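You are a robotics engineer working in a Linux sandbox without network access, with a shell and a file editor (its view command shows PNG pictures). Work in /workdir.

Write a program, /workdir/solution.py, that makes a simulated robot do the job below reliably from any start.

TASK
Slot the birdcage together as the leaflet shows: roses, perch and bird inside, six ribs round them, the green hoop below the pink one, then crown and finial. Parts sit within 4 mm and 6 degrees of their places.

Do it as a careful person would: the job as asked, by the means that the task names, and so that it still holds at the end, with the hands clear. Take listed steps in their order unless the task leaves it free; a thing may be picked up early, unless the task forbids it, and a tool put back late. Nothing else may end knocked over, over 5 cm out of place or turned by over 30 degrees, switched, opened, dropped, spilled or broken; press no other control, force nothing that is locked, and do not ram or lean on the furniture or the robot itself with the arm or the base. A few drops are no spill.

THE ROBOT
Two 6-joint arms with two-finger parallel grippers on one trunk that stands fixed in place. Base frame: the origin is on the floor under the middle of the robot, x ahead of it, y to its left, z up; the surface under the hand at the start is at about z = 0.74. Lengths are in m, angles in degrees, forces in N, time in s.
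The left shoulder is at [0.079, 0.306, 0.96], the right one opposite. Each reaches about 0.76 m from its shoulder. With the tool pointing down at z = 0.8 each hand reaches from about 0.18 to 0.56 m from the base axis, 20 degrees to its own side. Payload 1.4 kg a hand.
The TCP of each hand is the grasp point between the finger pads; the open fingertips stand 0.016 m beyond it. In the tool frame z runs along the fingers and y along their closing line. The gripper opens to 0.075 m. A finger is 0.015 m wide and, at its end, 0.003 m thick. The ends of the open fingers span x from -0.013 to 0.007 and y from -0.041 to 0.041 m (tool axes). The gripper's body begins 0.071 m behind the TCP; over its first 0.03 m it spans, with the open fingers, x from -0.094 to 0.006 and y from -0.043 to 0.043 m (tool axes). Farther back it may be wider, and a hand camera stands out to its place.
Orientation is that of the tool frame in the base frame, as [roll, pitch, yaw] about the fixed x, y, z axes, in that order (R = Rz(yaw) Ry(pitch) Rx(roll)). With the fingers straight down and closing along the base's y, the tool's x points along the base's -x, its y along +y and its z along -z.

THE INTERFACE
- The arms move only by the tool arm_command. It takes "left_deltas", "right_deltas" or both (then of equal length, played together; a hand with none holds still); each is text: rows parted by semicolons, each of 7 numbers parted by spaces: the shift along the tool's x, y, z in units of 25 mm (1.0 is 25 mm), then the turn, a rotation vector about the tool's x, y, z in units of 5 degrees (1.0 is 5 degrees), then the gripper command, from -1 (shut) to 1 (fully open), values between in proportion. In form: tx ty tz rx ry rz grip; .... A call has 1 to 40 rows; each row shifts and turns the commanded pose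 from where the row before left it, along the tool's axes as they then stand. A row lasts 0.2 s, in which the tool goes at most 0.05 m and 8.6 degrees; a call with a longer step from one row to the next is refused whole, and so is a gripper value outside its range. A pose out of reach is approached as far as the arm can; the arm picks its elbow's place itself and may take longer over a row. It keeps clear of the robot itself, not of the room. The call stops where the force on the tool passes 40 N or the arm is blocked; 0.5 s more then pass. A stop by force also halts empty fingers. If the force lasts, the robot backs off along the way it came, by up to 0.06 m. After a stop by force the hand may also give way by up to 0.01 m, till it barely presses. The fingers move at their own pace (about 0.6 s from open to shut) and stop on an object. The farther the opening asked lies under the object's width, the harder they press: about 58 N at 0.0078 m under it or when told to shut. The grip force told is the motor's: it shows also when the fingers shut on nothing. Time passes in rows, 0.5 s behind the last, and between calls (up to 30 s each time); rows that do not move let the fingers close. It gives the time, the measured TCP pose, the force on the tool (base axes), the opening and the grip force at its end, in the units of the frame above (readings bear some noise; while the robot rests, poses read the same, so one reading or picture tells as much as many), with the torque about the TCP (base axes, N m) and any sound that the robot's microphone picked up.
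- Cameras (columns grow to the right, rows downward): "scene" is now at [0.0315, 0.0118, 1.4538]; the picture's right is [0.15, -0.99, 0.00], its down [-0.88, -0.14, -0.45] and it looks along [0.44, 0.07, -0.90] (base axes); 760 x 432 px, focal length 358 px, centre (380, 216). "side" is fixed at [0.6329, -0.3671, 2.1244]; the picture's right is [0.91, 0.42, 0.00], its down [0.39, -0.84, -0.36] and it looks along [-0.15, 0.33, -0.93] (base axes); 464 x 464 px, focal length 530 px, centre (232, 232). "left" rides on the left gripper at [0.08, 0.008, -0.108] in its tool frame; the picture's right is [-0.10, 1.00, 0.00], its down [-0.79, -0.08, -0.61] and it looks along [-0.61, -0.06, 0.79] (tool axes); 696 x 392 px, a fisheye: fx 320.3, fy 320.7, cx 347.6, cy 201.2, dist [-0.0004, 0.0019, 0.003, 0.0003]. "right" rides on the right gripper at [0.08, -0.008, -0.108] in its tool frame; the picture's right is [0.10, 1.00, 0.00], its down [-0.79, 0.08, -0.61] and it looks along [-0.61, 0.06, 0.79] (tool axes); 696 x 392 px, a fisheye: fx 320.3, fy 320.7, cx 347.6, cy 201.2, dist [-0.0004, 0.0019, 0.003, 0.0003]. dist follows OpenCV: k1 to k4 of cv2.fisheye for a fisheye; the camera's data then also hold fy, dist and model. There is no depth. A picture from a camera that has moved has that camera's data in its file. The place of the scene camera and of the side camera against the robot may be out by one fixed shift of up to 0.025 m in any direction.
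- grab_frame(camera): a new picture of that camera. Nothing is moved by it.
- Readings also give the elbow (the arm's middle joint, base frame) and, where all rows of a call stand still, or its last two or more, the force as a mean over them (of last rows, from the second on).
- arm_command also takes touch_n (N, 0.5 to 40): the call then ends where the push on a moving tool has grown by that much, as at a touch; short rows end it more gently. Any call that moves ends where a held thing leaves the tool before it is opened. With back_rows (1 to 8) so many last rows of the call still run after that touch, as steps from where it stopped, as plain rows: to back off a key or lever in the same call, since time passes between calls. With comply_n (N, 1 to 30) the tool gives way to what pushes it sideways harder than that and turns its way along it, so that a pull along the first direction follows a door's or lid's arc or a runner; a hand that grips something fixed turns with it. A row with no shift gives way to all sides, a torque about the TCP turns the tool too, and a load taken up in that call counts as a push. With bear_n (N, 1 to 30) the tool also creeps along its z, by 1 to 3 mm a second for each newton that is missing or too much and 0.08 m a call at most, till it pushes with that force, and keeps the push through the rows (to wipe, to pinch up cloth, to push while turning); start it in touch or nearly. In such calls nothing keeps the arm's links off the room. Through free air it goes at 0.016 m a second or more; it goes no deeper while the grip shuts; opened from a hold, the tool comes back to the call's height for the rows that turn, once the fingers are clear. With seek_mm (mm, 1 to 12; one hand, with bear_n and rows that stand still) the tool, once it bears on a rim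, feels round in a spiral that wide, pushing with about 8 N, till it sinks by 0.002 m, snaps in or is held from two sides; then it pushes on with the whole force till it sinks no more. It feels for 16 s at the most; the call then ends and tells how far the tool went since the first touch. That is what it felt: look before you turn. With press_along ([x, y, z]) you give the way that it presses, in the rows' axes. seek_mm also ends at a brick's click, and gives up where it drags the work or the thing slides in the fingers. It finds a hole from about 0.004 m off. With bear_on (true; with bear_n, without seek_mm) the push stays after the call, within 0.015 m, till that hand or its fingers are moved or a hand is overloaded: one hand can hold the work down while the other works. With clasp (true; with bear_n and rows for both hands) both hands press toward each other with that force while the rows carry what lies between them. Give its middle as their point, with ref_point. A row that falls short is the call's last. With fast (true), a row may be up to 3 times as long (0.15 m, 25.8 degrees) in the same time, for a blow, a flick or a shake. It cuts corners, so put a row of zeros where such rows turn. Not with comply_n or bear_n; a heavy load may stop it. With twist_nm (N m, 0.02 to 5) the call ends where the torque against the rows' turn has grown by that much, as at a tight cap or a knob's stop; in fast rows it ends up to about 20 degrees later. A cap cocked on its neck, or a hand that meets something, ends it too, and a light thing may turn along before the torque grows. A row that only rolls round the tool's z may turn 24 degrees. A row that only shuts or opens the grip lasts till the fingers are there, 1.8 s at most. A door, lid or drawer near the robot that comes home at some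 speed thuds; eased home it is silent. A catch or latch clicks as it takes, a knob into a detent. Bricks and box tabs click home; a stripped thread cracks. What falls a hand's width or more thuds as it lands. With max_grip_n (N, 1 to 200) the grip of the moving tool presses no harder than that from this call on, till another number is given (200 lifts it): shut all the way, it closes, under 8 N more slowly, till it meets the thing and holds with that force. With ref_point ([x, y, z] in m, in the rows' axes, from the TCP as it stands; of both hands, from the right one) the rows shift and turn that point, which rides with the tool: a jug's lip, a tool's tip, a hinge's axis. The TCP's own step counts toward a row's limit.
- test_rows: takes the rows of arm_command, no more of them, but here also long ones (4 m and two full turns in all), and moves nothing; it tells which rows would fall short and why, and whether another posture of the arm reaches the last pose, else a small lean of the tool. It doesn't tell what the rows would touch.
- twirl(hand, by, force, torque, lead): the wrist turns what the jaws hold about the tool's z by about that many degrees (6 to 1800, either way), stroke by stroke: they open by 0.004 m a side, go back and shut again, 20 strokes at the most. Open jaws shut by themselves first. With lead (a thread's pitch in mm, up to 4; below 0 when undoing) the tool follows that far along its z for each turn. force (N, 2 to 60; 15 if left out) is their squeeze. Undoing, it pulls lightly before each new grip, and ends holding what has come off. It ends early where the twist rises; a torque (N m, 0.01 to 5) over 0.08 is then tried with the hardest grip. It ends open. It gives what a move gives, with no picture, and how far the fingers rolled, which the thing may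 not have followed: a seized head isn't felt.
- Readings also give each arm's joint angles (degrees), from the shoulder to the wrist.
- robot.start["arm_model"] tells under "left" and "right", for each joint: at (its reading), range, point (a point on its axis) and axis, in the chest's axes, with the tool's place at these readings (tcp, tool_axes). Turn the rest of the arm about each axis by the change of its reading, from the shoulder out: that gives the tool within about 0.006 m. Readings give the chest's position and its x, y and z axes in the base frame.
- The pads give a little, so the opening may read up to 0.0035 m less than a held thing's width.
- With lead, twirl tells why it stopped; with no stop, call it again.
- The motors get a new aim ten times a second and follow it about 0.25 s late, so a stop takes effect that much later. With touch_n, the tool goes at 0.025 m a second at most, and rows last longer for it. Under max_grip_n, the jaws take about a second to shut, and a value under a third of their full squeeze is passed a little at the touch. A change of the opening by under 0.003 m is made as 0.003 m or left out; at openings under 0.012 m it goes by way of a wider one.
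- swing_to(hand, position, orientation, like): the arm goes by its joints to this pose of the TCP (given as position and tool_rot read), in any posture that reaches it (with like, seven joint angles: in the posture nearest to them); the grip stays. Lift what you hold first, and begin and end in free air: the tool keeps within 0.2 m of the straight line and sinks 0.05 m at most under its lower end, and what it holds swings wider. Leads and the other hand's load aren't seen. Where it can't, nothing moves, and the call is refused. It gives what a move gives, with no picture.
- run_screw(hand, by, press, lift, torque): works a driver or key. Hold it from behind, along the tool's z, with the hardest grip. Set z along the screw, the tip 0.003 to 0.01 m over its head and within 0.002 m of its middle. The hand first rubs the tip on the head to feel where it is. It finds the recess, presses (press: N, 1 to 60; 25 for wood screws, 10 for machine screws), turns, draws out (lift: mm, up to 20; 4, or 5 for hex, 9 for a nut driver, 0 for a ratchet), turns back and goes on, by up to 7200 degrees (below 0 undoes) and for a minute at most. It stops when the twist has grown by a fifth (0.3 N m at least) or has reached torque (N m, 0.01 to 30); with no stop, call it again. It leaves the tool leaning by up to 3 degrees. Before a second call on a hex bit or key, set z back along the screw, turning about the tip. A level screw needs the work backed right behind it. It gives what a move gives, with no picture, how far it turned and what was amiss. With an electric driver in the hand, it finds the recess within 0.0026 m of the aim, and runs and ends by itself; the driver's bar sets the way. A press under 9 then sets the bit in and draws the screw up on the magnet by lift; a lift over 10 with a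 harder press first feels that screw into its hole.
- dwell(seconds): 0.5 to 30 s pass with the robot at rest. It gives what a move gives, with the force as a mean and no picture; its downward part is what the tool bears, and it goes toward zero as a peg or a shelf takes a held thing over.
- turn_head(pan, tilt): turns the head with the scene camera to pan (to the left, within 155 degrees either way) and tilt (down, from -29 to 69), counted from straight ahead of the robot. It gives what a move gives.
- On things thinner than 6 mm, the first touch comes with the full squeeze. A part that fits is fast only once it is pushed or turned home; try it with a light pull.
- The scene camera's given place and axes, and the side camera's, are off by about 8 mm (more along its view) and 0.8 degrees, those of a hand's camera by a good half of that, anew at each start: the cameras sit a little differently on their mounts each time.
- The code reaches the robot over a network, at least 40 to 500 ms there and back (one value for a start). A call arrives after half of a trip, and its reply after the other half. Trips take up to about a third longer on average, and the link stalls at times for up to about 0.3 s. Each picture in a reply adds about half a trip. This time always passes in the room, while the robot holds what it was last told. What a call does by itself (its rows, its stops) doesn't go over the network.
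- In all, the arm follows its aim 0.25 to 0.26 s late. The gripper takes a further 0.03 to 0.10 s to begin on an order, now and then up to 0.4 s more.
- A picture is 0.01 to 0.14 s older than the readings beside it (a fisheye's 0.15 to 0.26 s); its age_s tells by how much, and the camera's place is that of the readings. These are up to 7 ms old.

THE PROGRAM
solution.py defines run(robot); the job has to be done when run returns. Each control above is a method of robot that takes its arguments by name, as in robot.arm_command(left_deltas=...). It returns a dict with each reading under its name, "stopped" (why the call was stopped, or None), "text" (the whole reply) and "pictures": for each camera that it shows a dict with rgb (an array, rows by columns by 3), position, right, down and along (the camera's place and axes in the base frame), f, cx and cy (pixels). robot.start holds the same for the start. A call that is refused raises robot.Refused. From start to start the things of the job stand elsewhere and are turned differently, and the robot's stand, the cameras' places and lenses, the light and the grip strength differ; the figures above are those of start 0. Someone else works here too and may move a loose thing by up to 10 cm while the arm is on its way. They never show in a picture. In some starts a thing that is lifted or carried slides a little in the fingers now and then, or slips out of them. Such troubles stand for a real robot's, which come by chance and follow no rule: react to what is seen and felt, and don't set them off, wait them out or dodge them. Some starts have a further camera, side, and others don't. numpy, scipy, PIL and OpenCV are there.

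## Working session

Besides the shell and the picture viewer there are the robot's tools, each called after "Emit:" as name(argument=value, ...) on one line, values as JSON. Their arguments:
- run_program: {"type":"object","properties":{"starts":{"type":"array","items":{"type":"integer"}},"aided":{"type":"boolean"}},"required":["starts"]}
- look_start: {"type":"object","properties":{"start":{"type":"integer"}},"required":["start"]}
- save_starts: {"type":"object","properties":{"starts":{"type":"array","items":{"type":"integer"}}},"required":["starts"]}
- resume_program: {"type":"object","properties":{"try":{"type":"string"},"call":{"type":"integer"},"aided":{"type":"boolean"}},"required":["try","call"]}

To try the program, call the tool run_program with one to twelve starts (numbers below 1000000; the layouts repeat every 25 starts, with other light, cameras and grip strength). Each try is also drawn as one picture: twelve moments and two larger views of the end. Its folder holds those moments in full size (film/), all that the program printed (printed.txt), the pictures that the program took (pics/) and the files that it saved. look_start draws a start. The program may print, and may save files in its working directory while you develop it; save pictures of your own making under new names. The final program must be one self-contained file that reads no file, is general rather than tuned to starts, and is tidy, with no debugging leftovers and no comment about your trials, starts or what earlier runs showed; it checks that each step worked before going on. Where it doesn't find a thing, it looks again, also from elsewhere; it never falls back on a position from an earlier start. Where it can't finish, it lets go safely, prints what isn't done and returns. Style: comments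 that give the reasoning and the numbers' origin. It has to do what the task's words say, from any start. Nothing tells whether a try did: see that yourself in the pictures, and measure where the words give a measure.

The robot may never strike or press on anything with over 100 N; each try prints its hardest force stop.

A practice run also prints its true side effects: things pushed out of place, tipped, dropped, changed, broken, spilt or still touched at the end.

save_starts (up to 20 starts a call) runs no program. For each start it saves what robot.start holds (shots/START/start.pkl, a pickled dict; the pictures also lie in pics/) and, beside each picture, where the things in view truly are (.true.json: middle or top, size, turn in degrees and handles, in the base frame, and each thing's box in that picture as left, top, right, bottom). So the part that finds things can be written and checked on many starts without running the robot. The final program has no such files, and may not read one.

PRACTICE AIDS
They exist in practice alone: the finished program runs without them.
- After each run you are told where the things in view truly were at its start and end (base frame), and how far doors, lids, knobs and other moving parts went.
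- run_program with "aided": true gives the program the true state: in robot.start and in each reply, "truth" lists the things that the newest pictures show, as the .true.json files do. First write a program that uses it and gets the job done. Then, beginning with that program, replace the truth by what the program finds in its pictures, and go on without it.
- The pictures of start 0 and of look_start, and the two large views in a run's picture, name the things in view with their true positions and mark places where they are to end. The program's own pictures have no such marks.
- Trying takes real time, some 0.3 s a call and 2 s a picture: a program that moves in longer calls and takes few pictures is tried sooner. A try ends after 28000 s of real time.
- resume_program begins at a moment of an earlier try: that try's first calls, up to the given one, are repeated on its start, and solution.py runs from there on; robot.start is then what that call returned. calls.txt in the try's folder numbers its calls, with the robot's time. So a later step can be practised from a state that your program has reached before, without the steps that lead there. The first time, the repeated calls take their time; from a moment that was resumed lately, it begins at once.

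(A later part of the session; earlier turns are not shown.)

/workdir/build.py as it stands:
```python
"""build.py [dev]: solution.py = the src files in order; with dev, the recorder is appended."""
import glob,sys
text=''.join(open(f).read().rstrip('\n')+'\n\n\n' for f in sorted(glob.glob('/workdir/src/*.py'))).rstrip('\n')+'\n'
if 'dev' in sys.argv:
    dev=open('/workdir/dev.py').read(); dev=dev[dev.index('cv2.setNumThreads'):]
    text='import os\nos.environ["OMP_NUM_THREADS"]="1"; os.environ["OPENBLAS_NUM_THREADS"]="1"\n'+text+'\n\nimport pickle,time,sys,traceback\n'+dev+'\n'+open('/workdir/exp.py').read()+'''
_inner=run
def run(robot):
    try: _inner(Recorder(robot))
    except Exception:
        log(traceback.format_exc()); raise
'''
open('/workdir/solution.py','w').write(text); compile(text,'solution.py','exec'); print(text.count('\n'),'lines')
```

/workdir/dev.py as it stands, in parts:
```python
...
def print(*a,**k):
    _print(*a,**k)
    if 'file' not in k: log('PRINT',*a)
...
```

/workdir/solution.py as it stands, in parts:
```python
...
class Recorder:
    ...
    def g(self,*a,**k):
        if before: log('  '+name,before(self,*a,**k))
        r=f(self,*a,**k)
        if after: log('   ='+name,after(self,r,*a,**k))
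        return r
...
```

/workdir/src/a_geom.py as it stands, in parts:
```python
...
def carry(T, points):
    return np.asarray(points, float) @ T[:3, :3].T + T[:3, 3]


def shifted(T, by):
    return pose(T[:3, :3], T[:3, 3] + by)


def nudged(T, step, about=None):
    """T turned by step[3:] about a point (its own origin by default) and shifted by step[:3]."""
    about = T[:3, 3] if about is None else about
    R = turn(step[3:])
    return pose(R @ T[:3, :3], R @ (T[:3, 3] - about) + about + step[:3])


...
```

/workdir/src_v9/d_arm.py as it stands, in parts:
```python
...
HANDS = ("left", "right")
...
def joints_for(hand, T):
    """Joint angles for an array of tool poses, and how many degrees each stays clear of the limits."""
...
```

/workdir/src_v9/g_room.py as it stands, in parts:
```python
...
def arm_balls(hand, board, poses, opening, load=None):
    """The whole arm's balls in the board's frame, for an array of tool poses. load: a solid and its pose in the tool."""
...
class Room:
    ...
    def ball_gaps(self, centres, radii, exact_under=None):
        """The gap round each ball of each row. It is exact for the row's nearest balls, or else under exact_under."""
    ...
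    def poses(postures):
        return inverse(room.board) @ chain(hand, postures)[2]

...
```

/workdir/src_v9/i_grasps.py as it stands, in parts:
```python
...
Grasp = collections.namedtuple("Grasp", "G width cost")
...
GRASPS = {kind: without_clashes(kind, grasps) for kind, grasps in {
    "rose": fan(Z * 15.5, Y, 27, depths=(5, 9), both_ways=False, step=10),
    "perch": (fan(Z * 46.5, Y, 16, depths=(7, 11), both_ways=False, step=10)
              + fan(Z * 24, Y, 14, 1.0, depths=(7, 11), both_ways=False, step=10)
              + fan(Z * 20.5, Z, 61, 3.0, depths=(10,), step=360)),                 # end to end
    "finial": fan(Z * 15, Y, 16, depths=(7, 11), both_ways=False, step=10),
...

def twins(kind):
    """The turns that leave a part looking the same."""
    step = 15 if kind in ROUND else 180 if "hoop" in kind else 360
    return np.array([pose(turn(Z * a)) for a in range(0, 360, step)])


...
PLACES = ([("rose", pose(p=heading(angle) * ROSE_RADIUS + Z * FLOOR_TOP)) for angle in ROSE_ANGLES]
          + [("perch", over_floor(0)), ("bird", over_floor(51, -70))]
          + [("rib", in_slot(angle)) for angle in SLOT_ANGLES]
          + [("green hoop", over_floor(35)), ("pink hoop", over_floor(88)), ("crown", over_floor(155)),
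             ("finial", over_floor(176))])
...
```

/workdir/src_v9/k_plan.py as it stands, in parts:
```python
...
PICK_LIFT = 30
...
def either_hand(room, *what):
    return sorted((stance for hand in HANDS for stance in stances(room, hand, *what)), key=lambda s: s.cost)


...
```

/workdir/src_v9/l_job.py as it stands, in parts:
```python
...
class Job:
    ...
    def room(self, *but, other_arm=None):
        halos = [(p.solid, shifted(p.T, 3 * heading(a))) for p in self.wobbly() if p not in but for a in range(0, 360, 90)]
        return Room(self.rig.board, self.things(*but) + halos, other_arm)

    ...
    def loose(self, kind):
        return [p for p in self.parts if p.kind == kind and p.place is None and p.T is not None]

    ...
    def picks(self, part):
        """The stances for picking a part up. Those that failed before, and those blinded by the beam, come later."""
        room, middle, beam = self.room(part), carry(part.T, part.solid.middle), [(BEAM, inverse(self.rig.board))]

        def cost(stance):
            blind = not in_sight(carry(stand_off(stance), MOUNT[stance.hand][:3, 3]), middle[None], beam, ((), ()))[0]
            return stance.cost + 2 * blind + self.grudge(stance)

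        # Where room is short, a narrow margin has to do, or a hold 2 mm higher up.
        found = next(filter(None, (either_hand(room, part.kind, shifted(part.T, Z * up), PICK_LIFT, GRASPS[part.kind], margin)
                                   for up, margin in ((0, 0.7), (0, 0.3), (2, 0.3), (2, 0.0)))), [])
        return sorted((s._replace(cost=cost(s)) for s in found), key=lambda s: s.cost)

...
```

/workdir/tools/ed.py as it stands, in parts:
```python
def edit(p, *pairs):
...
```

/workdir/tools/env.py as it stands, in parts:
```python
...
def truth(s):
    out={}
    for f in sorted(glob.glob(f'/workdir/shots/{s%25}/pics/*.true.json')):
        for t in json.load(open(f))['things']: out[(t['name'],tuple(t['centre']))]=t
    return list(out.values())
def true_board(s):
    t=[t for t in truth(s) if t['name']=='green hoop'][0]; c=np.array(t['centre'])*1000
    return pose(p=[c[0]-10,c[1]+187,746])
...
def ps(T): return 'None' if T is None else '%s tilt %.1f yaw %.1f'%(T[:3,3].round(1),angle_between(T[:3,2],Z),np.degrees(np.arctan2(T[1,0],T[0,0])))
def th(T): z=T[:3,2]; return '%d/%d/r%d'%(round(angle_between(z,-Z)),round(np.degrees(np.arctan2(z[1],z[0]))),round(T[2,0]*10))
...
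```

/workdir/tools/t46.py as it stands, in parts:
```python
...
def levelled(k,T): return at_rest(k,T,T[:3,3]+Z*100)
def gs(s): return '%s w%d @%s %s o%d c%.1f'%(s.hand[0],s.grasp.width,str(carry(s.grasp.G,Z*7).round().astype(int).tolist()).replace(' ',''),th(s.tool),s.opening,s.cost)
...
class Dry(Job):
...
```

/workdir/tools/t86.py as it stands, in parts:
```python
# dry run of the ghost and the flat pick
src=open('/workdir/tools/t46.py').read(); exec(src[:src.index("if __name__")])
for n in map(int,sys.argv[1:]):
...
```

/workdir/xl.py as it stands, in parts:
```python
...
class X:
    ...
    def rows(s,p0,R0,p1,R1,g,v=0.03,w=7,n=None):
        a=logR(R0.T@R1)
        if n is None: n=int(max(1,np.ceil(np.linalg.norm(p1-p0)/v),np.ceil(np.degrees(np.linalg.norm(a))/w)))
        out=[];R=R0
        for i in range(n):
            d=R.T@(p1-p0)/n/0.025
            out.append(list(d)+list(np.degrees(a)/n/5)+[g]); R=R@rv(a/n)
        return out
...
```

```bash
cd /workdir; export OMP_NUM_THREADS=1 OPENBLAS_NUM_THREADS=1; cat tools/t46.py; ls runs | grep -E "start(14|39|64|89)$"; python - <<'E'
exec(open('/workdir/tools/env.py').read())
for t in truth(14): print(t['name'],t['centre'],t.get('turn'),t.get('size'))
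print(true_board(14)[:3,3])
E
```

```text
# kinematic dry run with travel. usage: t46.py [-v] layouts...
exec(open('/workdir/tools/env.py').read())
PIC=start(0)['pictures']; BASE={h:View(PIC[h]) for h in HANDS}
class Bot:
    Refused=KeyError
    def __init__(s,st): s.T={h:read_pose(st,h) for h in HANDS}; s.w=dict.fromkeys(HANDS,75.); s.block=dict.fromkeys(HANDS,0.); s.clock=0; s.n=0; s.rows=0; s.trace=[]
    def reply(s):
        r=dict(stopped=None,clock=s.clock)
        for h in HANDS: r.update({h+'_position':s.T[h][:3,3]/1000,h+'_tool_rot':Rotation.from_matrix(s.T[h][:3,:3]).as_euler('xyz',degrees=True),h+'_grip_width':s.w[h]/1000,h+'_wrist_force':[0,0,1]})
        return r
    def arm_command(s,**k):
        h='left' if 'left_deltas' in k else 'right'; rows=np.array([x.split() for x in k[h+'_deltas'].split(';')],float)
        for r in rows:
            assert np.linalg.norm(r[:3])*25<50 and np.linalg.norm(r[3:6])*5<8.6
            T=s.T[h]@pose(turn(r[3:6]*5),r[:3]*25); q=joints_for(h,T)[0]
            if min((q-JOINT_LOW).min(),(JOINT_HIGH-q).min())<0: print('[OUT OF REACH',h,q.round(),']',end=' '); s.clock+=2; return dict(s.reply(),**{'out of reach':'short'})
            s.T[h]=T; s.w[h]=max((r[6]+1)*37.5,s.block[h]); s.trace.append((h,s.T[h]))
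        s.clock+=.2*len(rows)+.8; s.n+=1; s.rows+=len(rows); return s.reply()
class NoError:
    last_joints=np.zeros(6)
    def __init__(s,h,dq): s.h,s.dq=h,dq
    def true_pose(s,r): return chain(s.h,joints_for(s.h,r)[0]+s.dq)[2],np.eye(6)
    def reading_for(s,T): return chain(s.h,joints_for(s.h,T)[0]-s.dq)[2]
    def moved_to(s,r): pass
class FakeRig(Rig):
    def __init__(s,n,board):
        s.robot=Bot(start(n)); s.reply=s.robot.reply(); s.board=s.anchor=board; s.blocked=False; s.knocks=dict.fromkeys(HANDS,0); s.floor=np.eye(4); s.error={h:NoError(h,DICE.normal(0,[.7,1,1,1.5,1.7,2.5])+DICE.normal(0,3.5)*np.array([0,-.65,1,-1.1,0,0])) for h in HANDS}; MISREAD.update({h:s.error[h].dq+DICE.normal(0,.8,6) for h in HANDS}); giving_poses.cache_clear(); print(n,{h:e.dq.round() for h,e in s.error.items()}); s.mount=MOUNT; s.aim={h:s.reading(h) for h in HANDS}; s.asked=dict.fromkeys(HANDS,WIDEST); s.pics=0
    def look(s,h,things=(),cage=()):
        v=copy.copy(BASE[h]); s._expect(h,v); v.located=True; s.pics+=1; return v
def levelled(k,T): return at_rest(k,T,T[:3,3]+Z*100)
def gs(s): return '%s w%d @%s %s o%d c%.1f'%(s.hand[0],s.grasp.width,str(carry(s.grasp.G,Z*7).round().astype(int).tolist()).replace(' ',''),th(s.tool),s.opening,s.cost)
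_fw=find_way; _gr=grow_route
def grow_route(*a):
    t=time.time(); r=_gr(*a); print('[RRT %s %s %.0fs]'%(r and len(r),r and round(np.abs(np.diff(r,axis=0)).max(1).sum()),time.time()-t),end=' '); return r
def find_way(*a):
    if len(a)==8: print('[HALF]',end=' ')
    return _fw(*a)
class Dry(Job):
    def __init__(s,n):
        d=pickle.load(open('/workdir/layouts/%d.pkl'%n,'rb')); s.rig=FakeRig(n,nudged(d['board'],np.r_[DICE.normal(0,3,3),0,0,DICE.normal(0,.6)])); s.hold=None; s.last_pick=None; s.failed=[]; s.audit_due=False; s.parts=[Part(k) for k,_ in PLACES]; s.n=n; s.last=None; s.t0=time.time()
        for k,T in d['parts']+[('rib',T) for T in IN_RACK]+list(ON_RAILS.items()): s.lost(k)[0].T=levelled(k,T)
        for h in HANDS: s.park(h)
    def sight(s,p,v): p.T=levelled(p.kind,p.T); return True
    def refit(s,p,*a): return Fit(p.T,np.eye(6),.9,100,.9)
    def follow_cage(s,v): pass
    def measure(s,*w):
        h=s.hold; g=s.rig; T=g.tool(h.hand)@h.P
        if s.goal is not None and T[2,3]<s.goal: g.robot.T[h.hand]=shifted(g.robot.T[h.hand],Z*(s.goal-T[2,3])); g.reply=g.robot.reply(); g.aim[h.hand]=g.reading(h.hand)
        s.things(); return [s.look(c) for c in (h.hand,*w)]
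    goal=None
    def close_on(s,p,st): s.rig.robot.block[st.hand]=st.grasp.width; h=Job.close_on(s,p,st); s.rig.robot.block[OTHER[st.hand]]=0; k=.4 if p.solid.radius>50 else 1; h.P=nudged(h.P,DICE.normal(0,[1,.3,1,1*k,2.5*k,1*k]),Z*7); return h
    def let_go(s,st): s.rig.robot.block[st.hand]=0; Job.let_go(s,st)
    def fetch(s,n):
        if n!=s.last: print('\n%d %s t%d/%ds:'%(s.n,PLACES[n][0][:6],s.rig.robot.clock,time.time()-s.t0),end=' '); s.last=n
        Job.fetch(s,n)
    def pick(s,p,st): print('PICK',p.kind[0],gs(st),end=' '); Job.pick(s,p,st)
    def hand_over(s,m): print('-> meet %.1f'%m.cost,th(m.giver_tool),gs(m.taker),end=' '); Job.hand_over(s,m)
    def put_down(s): print('[PUT DOWN]',end=' '); Job.put_down(s)
    def set_down(s,st): print('-> down',th(st.tool),end=' '); Job.set_down(s,st)
    def insert(s,n,st):
        print('-> in',th(st.tool),'o%d c%.1f'%(st.opening,st.cost),end=' '); s.goal=(st.tool@inverse(st.grasp.G))[2,3]
        try: Job.insert(s,n,st)
        finally: s.goal=None
    def watch(s,*a):
        r=Job.watch(s,*a)
        if not r: print('[NO WATCH]',end=' ')
        return r
    def search(s,kind=None,earlier=()): raise SystemExit('search')
    def regain(s):
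        s.tr=getattr(s,'tr',0)+1; Job.regain(s)
        if s.tr>6: raise SystemExit('too many')
def fit_solid(solid,T,*a,**k): return Fit(T,np.eye(6),.9,100,.9)
if __name__=='__main__':
  for n in [int(a) for a in sys.argv[1:] if a.isdigit()]:
    DICE=np.random.default_rng(n); J=Dry(n%25)
    try: J.assemble(); J.finish()
    except SystemExit as e: print(e)
    b=J.rig.robot; print('\n%d DONE %d/15 clock %d calls %d rows %d pics %d cpu %d'%(n,sum(p.place is not None for p in J.parts),b.clock,b.n,b.rows,J.rig.pics,time.time()-J.t0),flush=True)
014_start14
015_start39
small pink rose [0.262, 0.174, 0.762] None [0.028, 0.028, 0.033]
small pink rose [0.374, 0.045, 0.762] None [0.028, 0.028, 0.033]
small pink rose [0.227, -0.072, 0.762] None [0.028, 0.028, 0.033]
gilt perch [0.21, -0.003, 0.751] None [0.018, 0.018, 0.061]
blue wooden bird [0.238, -0.196, 0.756] None [0.052, 0.022, 0.042]
white cage rib [0.436, 0.245, 0.839] None [0.061, 0.004, 0.183]
white cage rib [0.436, 0.199, 0.839] None [0.061, 0.004, 0.183]
white cage rib [0.436, 0.153, 0.839] None [0.061, 0.004, 0.183]
white cage rib [0.436, 0.107, 0.839] None [0.061, 0.004, 0.183]
white cage rib [0.436, 0.061, 0.839] None [0.061, 0.004, 0.183]
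white cage rib [0.436, 0.015, 0.839] None [0.061, 0.004, 0.183]
green hoop [0.445, -0.317, 0.757] None [0.156, 0.203, 0.006]
pink hoop [0.445, -0.496, 0.757] None [0.144, 0.191, 0.006]
gilt crown [0.217, -0.343, 0.756] None [0.055, 0.055, 0.021]
white finial [0.297, -0.287, 0.766] None [0.016, 0.016, 0.04]
teal craft board [0.4, -0.13, 0.753] None [0.9, 0.36, 0.026]
[ 435. -130.  746.]
```

```bash
cd /workdir; ls shots/14/pics
```

```text
000_left.json
000_left.png
000_left.true.json
000_right.json
000_right.png
000_right.true.json
000_scene.json
000_scene.png
000_scene.true.json
000_side.json
000_side.png
000_side.true.json
```

View /workdir/shots/14/pics/000_scene.png

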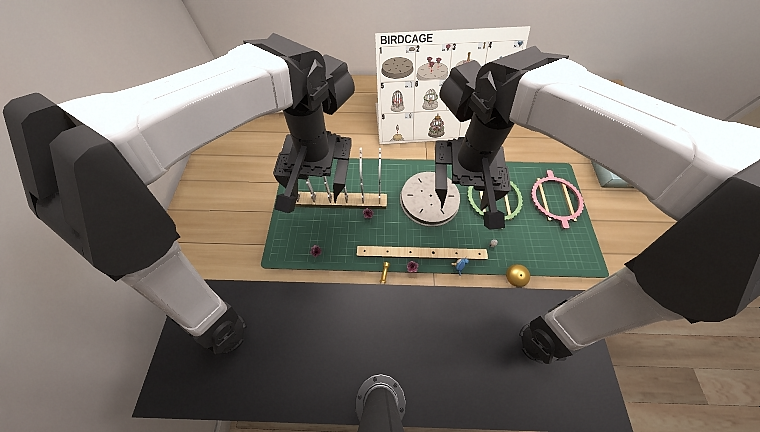

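```bash
cd /workdir; export OMP_NUM_THREADS=1 OPENBLAS_NUM_THREADS=1; cat > tools/t94.py <<'E'
src=open('/workdir/tools/t46.py').read(); exec(src[:src.index("if __name__")])
for n in map(int,sys.argv[1:]):
    DICE=np.random.default_rng(n); J=Dry(n%25)
    print('board',J.rig.board[:3,3].round())
    for k in range(4): p=J.loose(PLACES[k][0])[0]; p.T=PLACES[k][1]; p.place=k
    b=J.loose('bird')[0]; print(ps(b.T)); P=J.picks(b); print(len(P),[gs(s) for s in P[:5]])
E
python tools/t94.py 14 39 64 89 114 139; grep -nE "bird" runs/015_start39/log.txt | head
```

```text
14 {'left': array([-0., -5.,  9., -9.,  2., -2.]), 'right': array([-1., -0.,  4., -1.,  0., -1.])}
board [ 437. -133.  741.]
[-194.8  -53.3   11.4] tilt 88.0 yaw -10.0
0 []
14 {'left': array([-1., -0.,  1.,  2., -1.,  1.]), 'right': array([-0., -3.,  1.,  0., -1.,  5.])}
board [ 435. -129.  747.]
[-194.8  -53.3   11.4] tilt 88.0 yaw -10.0
1 ['r w23 @[8,5,20] 15/74/r1 o41 c12.6']
14 {'left': array([ 1.,  1., -0., -1., -1., -1.]), 'right': array([-1., -3.,  2., -5.,  1., -0.])}
board [ 433. -131.  742.]
[-194.8  -53.3   11.4] tilt 88.0 yaw -10.0
0 []
14 {'left': array([ 1., -2.,  4., -4.,  1., -2.]), 'right': array([-1.,  2., -3.,  3.,  1., -5.])}
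board [ 433. -131.  749.]
[-194.8  -53.3   11.4] tilt 88.0 yaw -10.0
1 ['r w23 @[8,5,20] 15/74/r1 o41 c6.7']
14 {'left': array([ 1.,  1., -2.,  2., -0., -2.]), 'right': array([ 0.,  2., -2.,  1., -3., -2.])}
board [ 432. -129.  743.]
[-194.8  -53.3   11.4] tilt 88.0 yaw -10.0
0 []
14 {'left': array([ 0., -2.,  5., -9., -3.,  0.]), 'right': array([ 0., -2.,  5., -3.,  1., -1.])}
board [ 432. -135.  745.]
[-194.8  -53.3   11.4] tilt 88.0 yaw -10.0
0 []
160: 1225 FILL 4 bird [state 110] t=259
161: 1226   pick bird at [-193.4  -53.1    8.7] tilt 78.3 yaw -9.1 axis -100: r w23 @[8, 5, 20] 8/27/r-1 open 41 c6.0
216: 1626 PRINT Trying again, as the bird sits 1 mm and 150 degrees off its place
217: 1627   pick bird at [ 0.5  0.1 74.7] tilt 0.7 yaw 80.1: r w22 @[-3, 0, 14] 16/78/r-3 open 40 c1.4
249: 1858    =verify bird off [0.9 0.8]
676: 4412 PRINT The birdcage is together.
```

```bash
cd /workdir; export OMP_NUM_THREADS=1 OPENBLAS_NUM_THREADS=1; cat > tools/t95.py <<'E'
# how many picks each small part has, over noisy arms and poses. usage: t95.py seeds layouts...
src=open('/workdir/tools/t46.py').read(); exec(src[:src.index("if __name__")])
import io
for n in map(int,sys.argv[2:]):
    res=collections.defaultdict(list)
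    for seed in range(int(sys.argv[1])):
        DICE=np.random.default_rng(n+25*seed)
        with contextlib.redirect_stdout(io.StringIO()): J=Dry(n)
        for k,(kind,T) in enumerate(PLACES):
            loose=J.loose(kind)
            if kind in ('rose','perch','bird','crown','finial'):
                for p in loose:
                    if kind=='bird': p.T=levelled(kind,nudged(p.T,DICE.normal(0,[.7,.7,0,3,3,2]),carry(p.T,p.solid.middle)))
                c=[J.picks(p) for p in loose]; best=int(np.argmax([len(x) for x in c])); res[k].append((len(c[best]),c[best][0].cost if c[best] else 99)); p=loose[best]
            else: p=loose[0]
            p.T,p.place=T,k
    print(n,' | '.join('%s %s c%.0f'%(PLACES[k][0][:2],sorted(x[0] for x in v)[:3],max(x[1] for x in v)) for k,v in res.items()),flush=True)
E
(python tools/t95.py 6 $(seq 0 12) > /tmp/a.txt &  python tools/t95.py 6 $(seq 13 24) > /tmp/b.txt; wait); cat /tmp/a.txt /tmp/b.txt
```

```text
0 ro [173, 174, 180] c1 | ro [148, 151, 153] c1 | ro [80, 86, 90] c1 | pe [17, 17, 18] c3 | bi [33, 34, 37] c2 | cr [45, 47, 61] c3 | fi [42, 57, 60] c2
1 ro [302, 303, 307] c1 | ro [190, 198, 198] c1 | ro [9, 9, 9] c2 | pe [32, 32, 32] c6 | bi [23, 24, 24] c2 | cr [160, 163, 163] c2 | fi [254, 265, 266] c1
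2 ro [207, 213, 214] c1 | ro [111, 114, 125] c1 | ro [99, 105, 127] c1 | pe [52, 52, 53] c3 | bi [6, 10, 11] c4 | cr [19, 20, 25] c2 | fi [90, 96, 133] c1
3 ro [370, 375, 385] c1 | ro [340, 345, 354] c1 | ro [294, 294, 295] c1 | pe [51, 51, 52] c3 | bi [18, 21, 21] c3 | cr [182, 182, 183] c2 | fi [263, 264, 265] c1
4 ro [284, 285, 285] c1 | ro [255, 257, 261] c1 | ro [215, 215, 216] c1 | pe [71, 71, 71] c3 | bi [128, 135, 137] c2 | cr [131, 134, 134] c2 | fi [269, 275, 278] c1
5 ro [190, 191, 194] c1 | ro [71, 73, 75] c1 | ro [64, 66, 67] c1 | pe [10, 10, 11] c2 | bi [12, 12, 13] c4 | cr [20, 22, 22] c3 | fi [194, 196, 197] c1
6 ro [193, 199, 199] c1 | ro [155, 169, 175] c1 | ro [48, 70, 72] c1 | pe [25, 25, 27] c2 | bi [9, 9, 10] c4 | cr [33, 33, 34] c2 | fi [176, 180, 183] c1
7 ro [311, 314, 316] c1 | ro [194, 194, 201] c1 | ro [2, 4, 7] c5 | pe [14, 15, 15] c5 | bi [28, 29, 29] c3 | cr [5, 5, 10] c3 | fi [98, 105, 117] c1
8 ro [256, 259, 261] c1 | ro [168, 173, 186] c1 | ro [150, 156, 157] c1 | pe [37, 37, 37] c2 | bi [2, 2, 2] c7 | cr [131, 134, 135] c2 | fi [286, 290, 297] c1
9 ro [109, 112, 150] c1 | ro [44, 48, 63] c1 | ro [44, 45, 58] c1 | pe [11, 17, 17] c2 | bi [20, 21, 23] c3 | cr [136, 141, 142] c2 | fi [38, 45, 45] c1
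10 ro [306, 306, 309] c1 | ro [260, 270, 274] c1 | ro [209, 219, 224] c1 | pe [53, 54, 56] c2 | bi [43, 45, 50] c3 | cr [183, 184, 185] c2 | fi [2, 2, 2] c2
11 ro [171, 179, 182] c1 | ro [6, 7, 7] c3 | ro [4, 6, 7] c3 | pe [10, 11, 11] c4 | bi [1, 2, 3] c8 | cr [92, 93, 93] c2 | fi [211, 212, 214] c1
12 ro [220, 228, 234] c1 | ro [216, 217, 218] c1 | ro [4, 4, 4] c4 | pe [11, 12, 12] c4 | bi [25, 28, 29] c3 | cr [144, 144, 145] c2 | fi [34, 40, 44] c1
13 ro [270, 274, 277] c1 | ro [241, 250, 257] c1 | ro [80, 80, 82] c1 | pe [15, 15, 16] c2 | bi [30, 30, 32] c3 | cr [144, 150, 151] c2 | fi [270, 282, 294] c1
14 ro [186, 190, 199] c1 | ro [113, 114, 114] c1 | ro [64, 69, 69] c2 | pe [4, 5, 5] c5 | bi [0, 1, 1] c123 | cr [11, 16, 19] c2 | fi [207, 211, 213] c1
15 ro [377, 383, 397] c1 | ro [333, 334, 338] c1 | ro [247, 247, 253] c1 | pe [27, 28, 29] c3 | bi [25, 27, 34] c4 | cr [172, 174, 175] c2 | fi [271, 271, 272] c1
16 ro [145, 146, 147] c1 | ro [101, 104, 107] c1 | ro [63, 72, 74] c1 | pe [60, 60, 62] c2 | bi [1, 1, 2] c7 | cr [52, 53, 68] c3 | fi [16, 17, 18] c3
17 ro [282, 305, 305] c1 | ro [285, 287, 290] c1 | ro [239, 243, 249] c1 | pe [23, 23, 23] c3 | bi [2, 2, 2] c13 | cr [153, 160, 161] c2 | fi [257, 268, 275] c1
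18 ro [232, 237, 238] c1 | ro [235, 235, 239] c1 | ro [190, 196, 204] c1 | pe [1, 1, 1] c11 | bi [27, 27, 27] c2 | cr [92, 92, 96] c2 | fi [274, 283, 284] c1
19 ro [399, 402, 404] c1 | ro [403, 409, 414] c1 | ro [316, 319, 322] c1 | pe [101, 103, 105] c2 | bi [29, 34, 35] c3 | cr [195, 197, 197] c2 | fi [418, 418, 420] c1
20 ro [71, 85, 85] c1 | ro [60, 66, 66] c1 | ro [14, 19, 20] c2 | pe [16, 18, 20] c5 | bi [82, 83, 86] c2 | cr [28, 40, 44] c3 | fi [39, 49, 50] c1
21 ro [295, 295, 296] c1 | ro [170, 171, 173] c1 | ro [169, 174, 179] c1 | pe [6, 7, 7] c10 | bi [1, 1, 1] c8 | cr [140, 143, 143] c2 | fi [222, 226, 231] c1
22 ro [276, 277, 284] c1 | ro [110, 145, 149] c1 | ro [67, 72, 75] c1 | pe [53, 53, 53] c3 | bi [2, 4, 4] c3 | cr [154, 155, 155] c2 | fi [231, 232, 234] c1
23 ro [263, 264, 268] c2 | ro [167, 167, 169] c1 | ro [62, 62, 62] c1 | pe [17, 17, 17] c3 | bi [1, 1, 1] c51 | cr [138, 138, 143] c2 | fi [109, 111, 115] c1
24 ro [433, 436, 440] c1 | ro [290, 291, 291] c2 | ro [130, 134, 134] c1 | pe [55, 55, 57] c2 | bi [29, 37, 43] c3 | cr [178, 178, 178] c2 | fi [286, 287, 289] c1
```

```bash
cd /workdir; export OMP_NUM_THREADS=1 OPENBLAS_NUM_THREADS=1; cat > tools/t96.py <<'E'
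src=open('/workdir/tools/t46.py').read(); exec(src[:src.index("if __name__")])
n=int(sys.argv[1]); DICE=np.random.default_rng(n); J=Dry(n%25)
for k in range(4): p=J.loose(PLACES[k][0])[0]; p.T=PLACES[k][1]; p.place=k
b=J.loose('bird')[0]; print(ps(b.T),b.T[:3,:3]); room=J.room(b); G=GRASPS['bird']; print(len(G))
tools=b.T@np.array([g.G for g in G]); rows=[]
for h in HANDS:
    reach=joints_for(h,room.board@tools)[1]
    for k in np.nonzero(reach>-3)[0]:
        c,r=arm_balls(h,room.board,tools[k][None],G[k].width+6); gap=room.ball_gaps(c,r,10)[0]; i=gap.argmin()
        if gap[i]>-6: rows.append((gap[i],h[0],reach[k],G[k].width,carry(G[k].G,Z*7).round().tolist(),th(tools[k]),'ball r%.0f at %s'%(r[i],c[0,i].round())))
for r in sorted(rows,key=lambda r:-r[0])[:30]: print('%.1f %s reach %.0f'%r[:3],*r[3:])
E
python tools/t96.py 14; python tools/t96.py 23 | head -16
```

```text
14 {'left': array([-0., -5.,  9., -9.,  2., -2.]), 'right': array([-1., -0.,  4., -1.,  0., -1.])}
[-194.8  -53.3   11.4] tilt 88.0 yaw -10.0 [[ 0.98  0.01 -0.17]
 [-0.17  0.03 -0.98]
 [ 0.    1.    0.03]]
641
-0.2 r reach 47 53 [0.0, 5.0, 21.0] 17/-108/r3 ball r2 at [-169.  -84.   13.]
-0.4 r reach 33 53 [-0.0, 5.0, 23.0] 2/-100/r0 ball r2 at [-170.  -87.   13.]
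-0.5 r reach 39 23 [9.0, 5.0, 19.0] 14/145/r2 ball r2 at [-176.  -64.   11.]
-0.8 r reach 34 53 [0.0, 5.0, 20.0] 32/-108/r5 ball r3 at [-162.  -67.   14.]
-1.1 r reach 44 23 [9.0, 5.0, 17.0] 18/-154/r1 ball r2 at [-178.  -62.    8.]
-1.2 r reach 33 53 [-0.0, 1.0, 24.0] 2/-100/r0 ball r2 at [-166.  -76.   12.]
-1.2 r reach 9 23 [11.0, 4.0, 19.0] 27/174/r-3 ball r2 at [-173.  -64.   13.]
-1.3 r reach 46 53 [-0.0, 1.0, 23.0] 17/-108/r3 ball r2 at [-165.  -73.   12.]
-1.5 r reach 45 23 [7.0, 1.0, 17.0] 18/-154/r1 ball r3 at [-169.  -67.   13.]
-1.6 l reach 54 53 [1.0, 3.0, 18.0] 47/-108/r-7 ball r2 at [-167.  -79.   12.]
-1.8 r reach 21 23 [11.0, 4.0, 17.0] 32/-147/r-1 ball r3 at [-175.  -59.   13.]
-1.8 r reach 35 53 [-0.0, 2.0, 23.0] 32/-108/r5 ball r3 at [-162.  -67.   13.]
-1.9 r reach 19 23 [10.0, 5.0, 18.0] 18/-154/r-1 ball r12 at [-249.  -26.   87.]
-1.9 l reach 19 23 [9.0, 4.0, 16.0] 32/-118/r-1 ball r3 at [-177.  -57.   13.]
-1.9 r reach 30 23 [9.0, 4.0, 16.0] 32/-118/r-1 ball r3 at [-177.  -57.   13.]
-1.9 r reach 27 23 [10.0, 4.0, 16.0] 32/-147/r1 ball r3 at [-172.  -62.   12.]
-2.0 r reach 38 23 [10.0, 5.0, 18.0] 27/174/r3 ball r3 at [-164.  -72.   12.]
-2.1 r reach 38 23 [7.0, 1.0, 18.0] 14/145/r2 ball r12 at [-137. -154.   49.]
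-2.1 r reach 19 23 [10.0, 1.0, 19.0] 18/-154/r-1 ball r12 at [-249.  -27.   83.]
-2.2 r reach 9 23 [10.0, 0.0, 20.0] 27/174/r-3 ball r3 at [-172.  -65.   12.]
-2.2 r reach 23 23 [11.0, 4.0, 17.0] 38/-171/r3 ball r3 at [-173.  -61.   12.]
-2.2 r reach 21 53 [-0.0, 5.0, 24.0] 13/70/r-2 ball r22 at [-239. -175.  112.]
-2.3 l reach 19 23 [7.0, 1.0, 17.0] 32/-118/r-1 ball r3 at [-175.  -58.   12.]
-2.3 r reach 31 23 [7.0, 1.0, 17.0] 32/-118/r-1 ball r3 at [-175.  -58.   12.]
-2.3 r reach 28 23 [7.0, 1.0, 17.0] 32/-147/r1 ball r3 at [-178.  -55.   12.]
-2.3 r reach 21 53 [-0.0, 1.0, 24.0] 13/70/r-2 ball r22 at [-239. -175.  108.]
-2.4 r reach 13 23 [12.0, 4.0, 18.0] 38/-171/r-3 ball r3 at [-173.  -61.   12.]
-2.4 l reach 45 23 [9.0, 3.0, 15.0] 48/-115/r-2 ball r3 at [-175.  -52.   12.]
-2.4 r reach 14 23 [9.0, 3.0, 15.0] 48/-115/r-2 ball r3 at [-175.  -52.   12.]
-2.5 r reach 9 23 [12.0, 3.0, 17.0] 49/-156/r-2 ball r3 at [-171.  -55.   12.]
23 {'left': array([ 0., -3.,  2., -0.,  1.,  2.]), 'right': array([-0.,  1., -0.,  1., -0., -2.])}
[-227.3 -206.8    1.5] tilt 76.0 yaw -27.0 [[ 0.89  0.11 -0.44]
 [-0.45  0.22 -0.86]
 [ 0.    0.97  0.24]]
641
0.7 r reach 30 23 [9.0, 5.0, 19.0] 14/178/r1 ball r1 at [-213. -223.   -1.]
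-2.4 r reach 31 23 [9.0, 5.0, 17.0] 27/-150/r0 ball r1 at [-216. -222.   -4.]
-3.1 r reach 30 23 [7.0, 1.0, 18.0] 14/178/r1 ball r1 at [-215. -222.   -4.]
-3.2 r reach 27 23 [10.0, 4.0, 16.0] 42/-153/r0 ball r2 at [-216. -222.   -4.]
-4.1 r reach 41 23 [10.0, 5.0, 18.0] 30/179/r2 ball r9 at [-164. -270.   26.]
-4.1 r reach 32 23 [11.0, 4.0, 19.0] 30/179/r-2 ball r12 at [-247. -163.   90.]
-4.2 r reach 27 23 [12.0, 4.0, 18.0] 43/-175/r-2 ball r2 at [-215. -226.   -5.]
-4.3 l reach 46 23 [9.0, 4.0, 16.0] 44/-131/r-2 ball r1 at [-216. -227.   -6.]
-4.3 r reach 22 23 [9.0, 4.0, 16.0] 44/-131/r-2 ball r1 at [-216. -227.   -6.]
-4.7 r reach 34 23 [10.0, 5.0, 20.0] 25/147/r4 ball r9 at [-167. -275.   25.]
-4.9 l reach 46 23 [7.0, 1.0, 17.0] 44/-131/r-2 ball r2 at [-215. -228.   -6.]
```

```bash
cd /workdir; export OMP_NUM_THREADS=1 OPENBLAS_NUM_THREADS=1; python - <<'E'
exec(open('/workdir/tools/ed.py').read())
edit('src/l_job.py',
('''        # Where room is short, a narrow margin has to do, or a hold 2 mm higher up.
        found = next(filter(None, (either_hand(room, part.kind, shifted(part.T, Z * up), PICK_LIFT, GRASPS[part.kind], margin)
                                   for up, margin in ((0, 0.7), (0, 0.3), (2, 0.3), (2, 0.0)))), [])
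''','''        # Where room is short, a narrow margin has to do, a hold 2 mm higher up, or one half a fan's step askew.
        askew = np.array([nudged(twin, np.r_[0, 0, 0, turned], part.solid.middle) for twin in twins(part.kind)[::2]
                          for turned in itertools.product((0, -7, 7), repeat=3) if np.count_nonzero(turned) < 3])
        tries = ((0, 0.7, None), (0, 0.3, None), (2, 0.3, None), (0, 0.3, askew), (2, 0.3, askew), (2, 0.0, askew))
        found = next(filter(None, (either_hand(room, part.kind, shifted(part.T, Z * up), PICK_LIFT, GRASPS[part.kind], *how)
                                   for up, *how in tries)), [])
'''))
E
time python tools/t94.py 14 39 64 89 114 139 23 48 73 98 | grep -v -E "^board|tilt|left"
```

```text
3 ['r w53 @[0,5,23] 11/-62/r1 o63 c7.4', 'r w23 @[9,5,20] 23/85/r3 o41 c7.5', 'r w53 @[0,5,21] 24/-89/r4 o71 c9.7']
6 ['r w34 @[-3,5,8] 7/-171/r1 o52 c4.7', 'r w34 @[-3,5,8] 9/134/r1 o52 c4.8', 'r w34 @[-3,5,8] 7/-174/r1 o44 c7.2', 'r w53 @[0,5,23] 11/-62/r1 o63 c7.4', 'r w23 @[9,5,20] 23/85/r3 o41 c7.4']
3 ['r w23 @[9,5,20] 23/85/r3 o41 c7.4', 'r w53 @[0,5,21] 24/-89/r4 o71 c9.7', 'r w53 @[0,5,23] 11/-62/r1 o63 c11.4']
1 ['r w23 @[8,5,20] 15/74/r1 o41 c6.7']
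4 ['r w23 @[9,5,20] 23/85/r3 o41 c7.5', 'r w34 @[-3,5,8] 9/134/r1 o52 c8.0', 'r w53 @[0,5,23] 11/-62/r1 o59 c9.5', 'r w53 @[0,5,21] 24/-89/r4 o71 c9.7']
5 ['r w34 @[-3,5,8] 9/134/r1 o52 c4.9', 'r w34 @[-3,5,8] 7/-171/r1 o52 c5.6', 'r w34 @[-3,5,8] 7/-174/r1 o44 c7.2', 'r w23 @[9,5,20] 23/85/r3 o41 c7.5', 'r w53 @[0,5,21] 24/-89/r4 o71 c9.9']
1 ['r w23 @[9,5,19] 14/178/r1 o41 c5.9']
1 ['r w23 @[9,5,19] 14/178/r1 o41 c5.8']
1 ['r w23 @[9,5,19] 14/178/r1 o41 c5.9']
1 ['r w23 @[9,5,19] 14/178/r1 o41 c5.9']
real	0m8.592s
user	0m8.280s
sys	0m0.276s
```

```bash
cd /workdir; export OMP_NUM_THREADS=1 OPENBLAS_NUM_THREADS=1; cp src_v9/l_job.py src/l_job.py; python - <<'E'
exec(open('/workdir/tools/ed.py').read())
edit('src/l_job.py',
('''        # Where room is short, a narrow margin has to do, or a hold 2 mm higher up.
        found = next(filter(None, (either_hand(room, part.kind, shifted(part.T, Z * up), PICK_LIFT, GRASPS[part.kind], margin)
                                   for up, margin in ((0, 0.7), (0, 0.3), (2, 0.3), (2, 0.0)))), [])
''','''        # Where room is short, a narrow margin has to do, or a hold 2 mm higher up, or one that is a little askew.
        tries = ((0, 0.7, GRASPS.get), (0, 0.3, GRASPS.get), (2, 0.3, GRASPS.get), (0, 0.3, askew), (2, 0.3, askew), (2, 0.0, askew))
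        found = next(filter(None, (either_hand(room, part.kind, shifted(part.T, Z * up), PICK_LIFT, grasps(part.kind), margin)
                                   for up, margin, grasps in tries)), [])
'''))
edit('src/i_grasps.py',
('''def twins(kind):
''','''@functools.lru_cache(None)
def askew(kind):
    """A kind's grasps, and each of them turned by half a fan's step about the middle of its pads, one way or another."""
    turns = [turned for turned in itertools.product((0, -7, 7), repeat=3) if np.count_nonzero(turned) < 3]
    return [Grasp(nudged(G, np.r_[0, 0, 0, turned], carry(G, Z * 7)), width, cost + np.count_nonzero(turned))
            for G, width, cost in GRASPS[kind] for turned in turns]


def twins(kind):
'''))
E
time python tools/t94.py 14 39 64 89 114 139 23 48 73 98 | grep -v -E "^board|tilt|left"; time python tools/t46.py 14 64 114 2>&1 | grep -E "bird|DONE|Trying" | cut -c1-400
```

```text
10 ['r w53 @[0,5,21] 17/-85/r3 o71 c7.3', 'r w53 @[0,5,23] 11/-62/r1 o63 c7.4', 'r w53 @[0,5,23] 7/-26/r0 o63 c7.6', 'r w53 @[0,5,21] 24/-89/r4 o71 c7.7', 'r w53 @[0,5,21] 17/-91/r3 o71 c8.8']
3 ['r w34 @[-3,5,8] 9/134/r1 o52 c5.8', 'r w34 @[-3,5,8] 7/-171/r1 o52 c5.9', 'r w34 @[-3,5,8] 7/-174/r1 o44 c7.2']
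9 ['r w53 @[0,5,21] 17/-85/r3 o71 c7.5', 'r w53 @[0,5,21] 24/-89/r4 o71 c7.7', 'r w53 @[0,5,21] 17/-91/r3 o71 c8.8', 'r w53 @[0,5,23] 11/-62/r1 o63 c9.3', 'r w53 @[0,5,21] 11/-75/r2 o63 c10.1']
1 ['r w23 @[8,5,20] 15/74/r1 o41 c6.7']
10 ['r w34 @[-3,5,8] 7/-174/r1 o52 c6.4', 'r w34 @[-3,5,8] 9/134/r1 o52 c6.5', 'r w34 @[-3,5,8] 7/-171/r1 o52 c6.7', 'r w53 @[0,5,21] 24/-89/r4 o71 c7.7', 'r w34 @[-3,5,8] 7/-177/r1 o44 c8.7']
3 ['r w34 @[-3,5,8] 9/134/r1 o52 c6.7', 'r w34 @[-3,5,8] 7/-171/r1 o52 c7.1', 'r w34 @[-3,5,8] 7/-174/r1 o44 c7.8']
1 ['r w23 @[9,5,19] 14/178/r1 o41 c5.9']
1 ['r w23 @[9,5,19] 14/178/r1 o41 c5.8']
1 ['r w23 @[9,5,19] 14/178/r1 o41 c5.9']
1 ['r w23 @[9,5,19] 14/178/r1 o41 c5.9']
14 bird t113/9s: PICK b r w53 @[0,5,21] 17/-85/r3 o71 c7.3 -> meet 9.0 75/62/r0 l w23 @[6,0,18] 67/-81/r9 o41 c3.7 -> in 50/-29/r-6 o41 c1.8 
14 DONE 15/15 clock 547 calls 231 rows 1815 pics 182 cpu 41
14 bird t120/8s: PICK b r w53 @[0,5,21] 17/-85/r3 o71 c7.5 -> meet 9.0 55/60/r0 l w23 @[6,0,18] 71/-93/r8 o41 c3.5 -> in 64/-39/r-8 o41 c1.5 
64 DONE 15/15 clock 573 calls 235 rows 1928 pics 182 cpu 41
14 bird t121/9s: PICK b r w53 @[0,5,21] 24/-89/r4 o71 c7.7 -> meet 8.8 75/59/r0 l w23 @[6,0,18] 55/-91/r8 o41 c3.5 -> in 62/-40/r-8 o41 c1.6 
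114 DONE 15/15 clock 554 calls 235 rows 1832 pics 182 cpu 46
real	0m9.744s
user	0m9.508s
sys	0m0.177s

real	2m12.619s
user	1m54.589s
sys	0m17.182s
```

```bash
cd /workdir; export OMP_NUM_THREADS=1 OPENBLAS_NUM_THREADS=1; cp exp.py exp_drop.py; cp exp_plain.py exp.py; cat exp.py; python tools/t48.py 21s67 467 2>&1 | tail -8 | cut -c1-250; python build.py dev; rm -rf src_v9; cp -r src src_v9
```

```text
PATIENCE=1500
_run=run
def run(robot):
    if robot.start['clock']>0:
        J=restore(open('/workdir/resume.txt').read().strip(),robot); J.assemble(); J.finish()
    else: _run(robot)

== state 467 13 crown
shot 190 r; shot 192 l; measure 0.84 [True, True] [-207.4 -343.1  244.5] tilt 20.0 yaw -91.6
TROUBLE the crown can't be made out in the fingers
2800 lines
```

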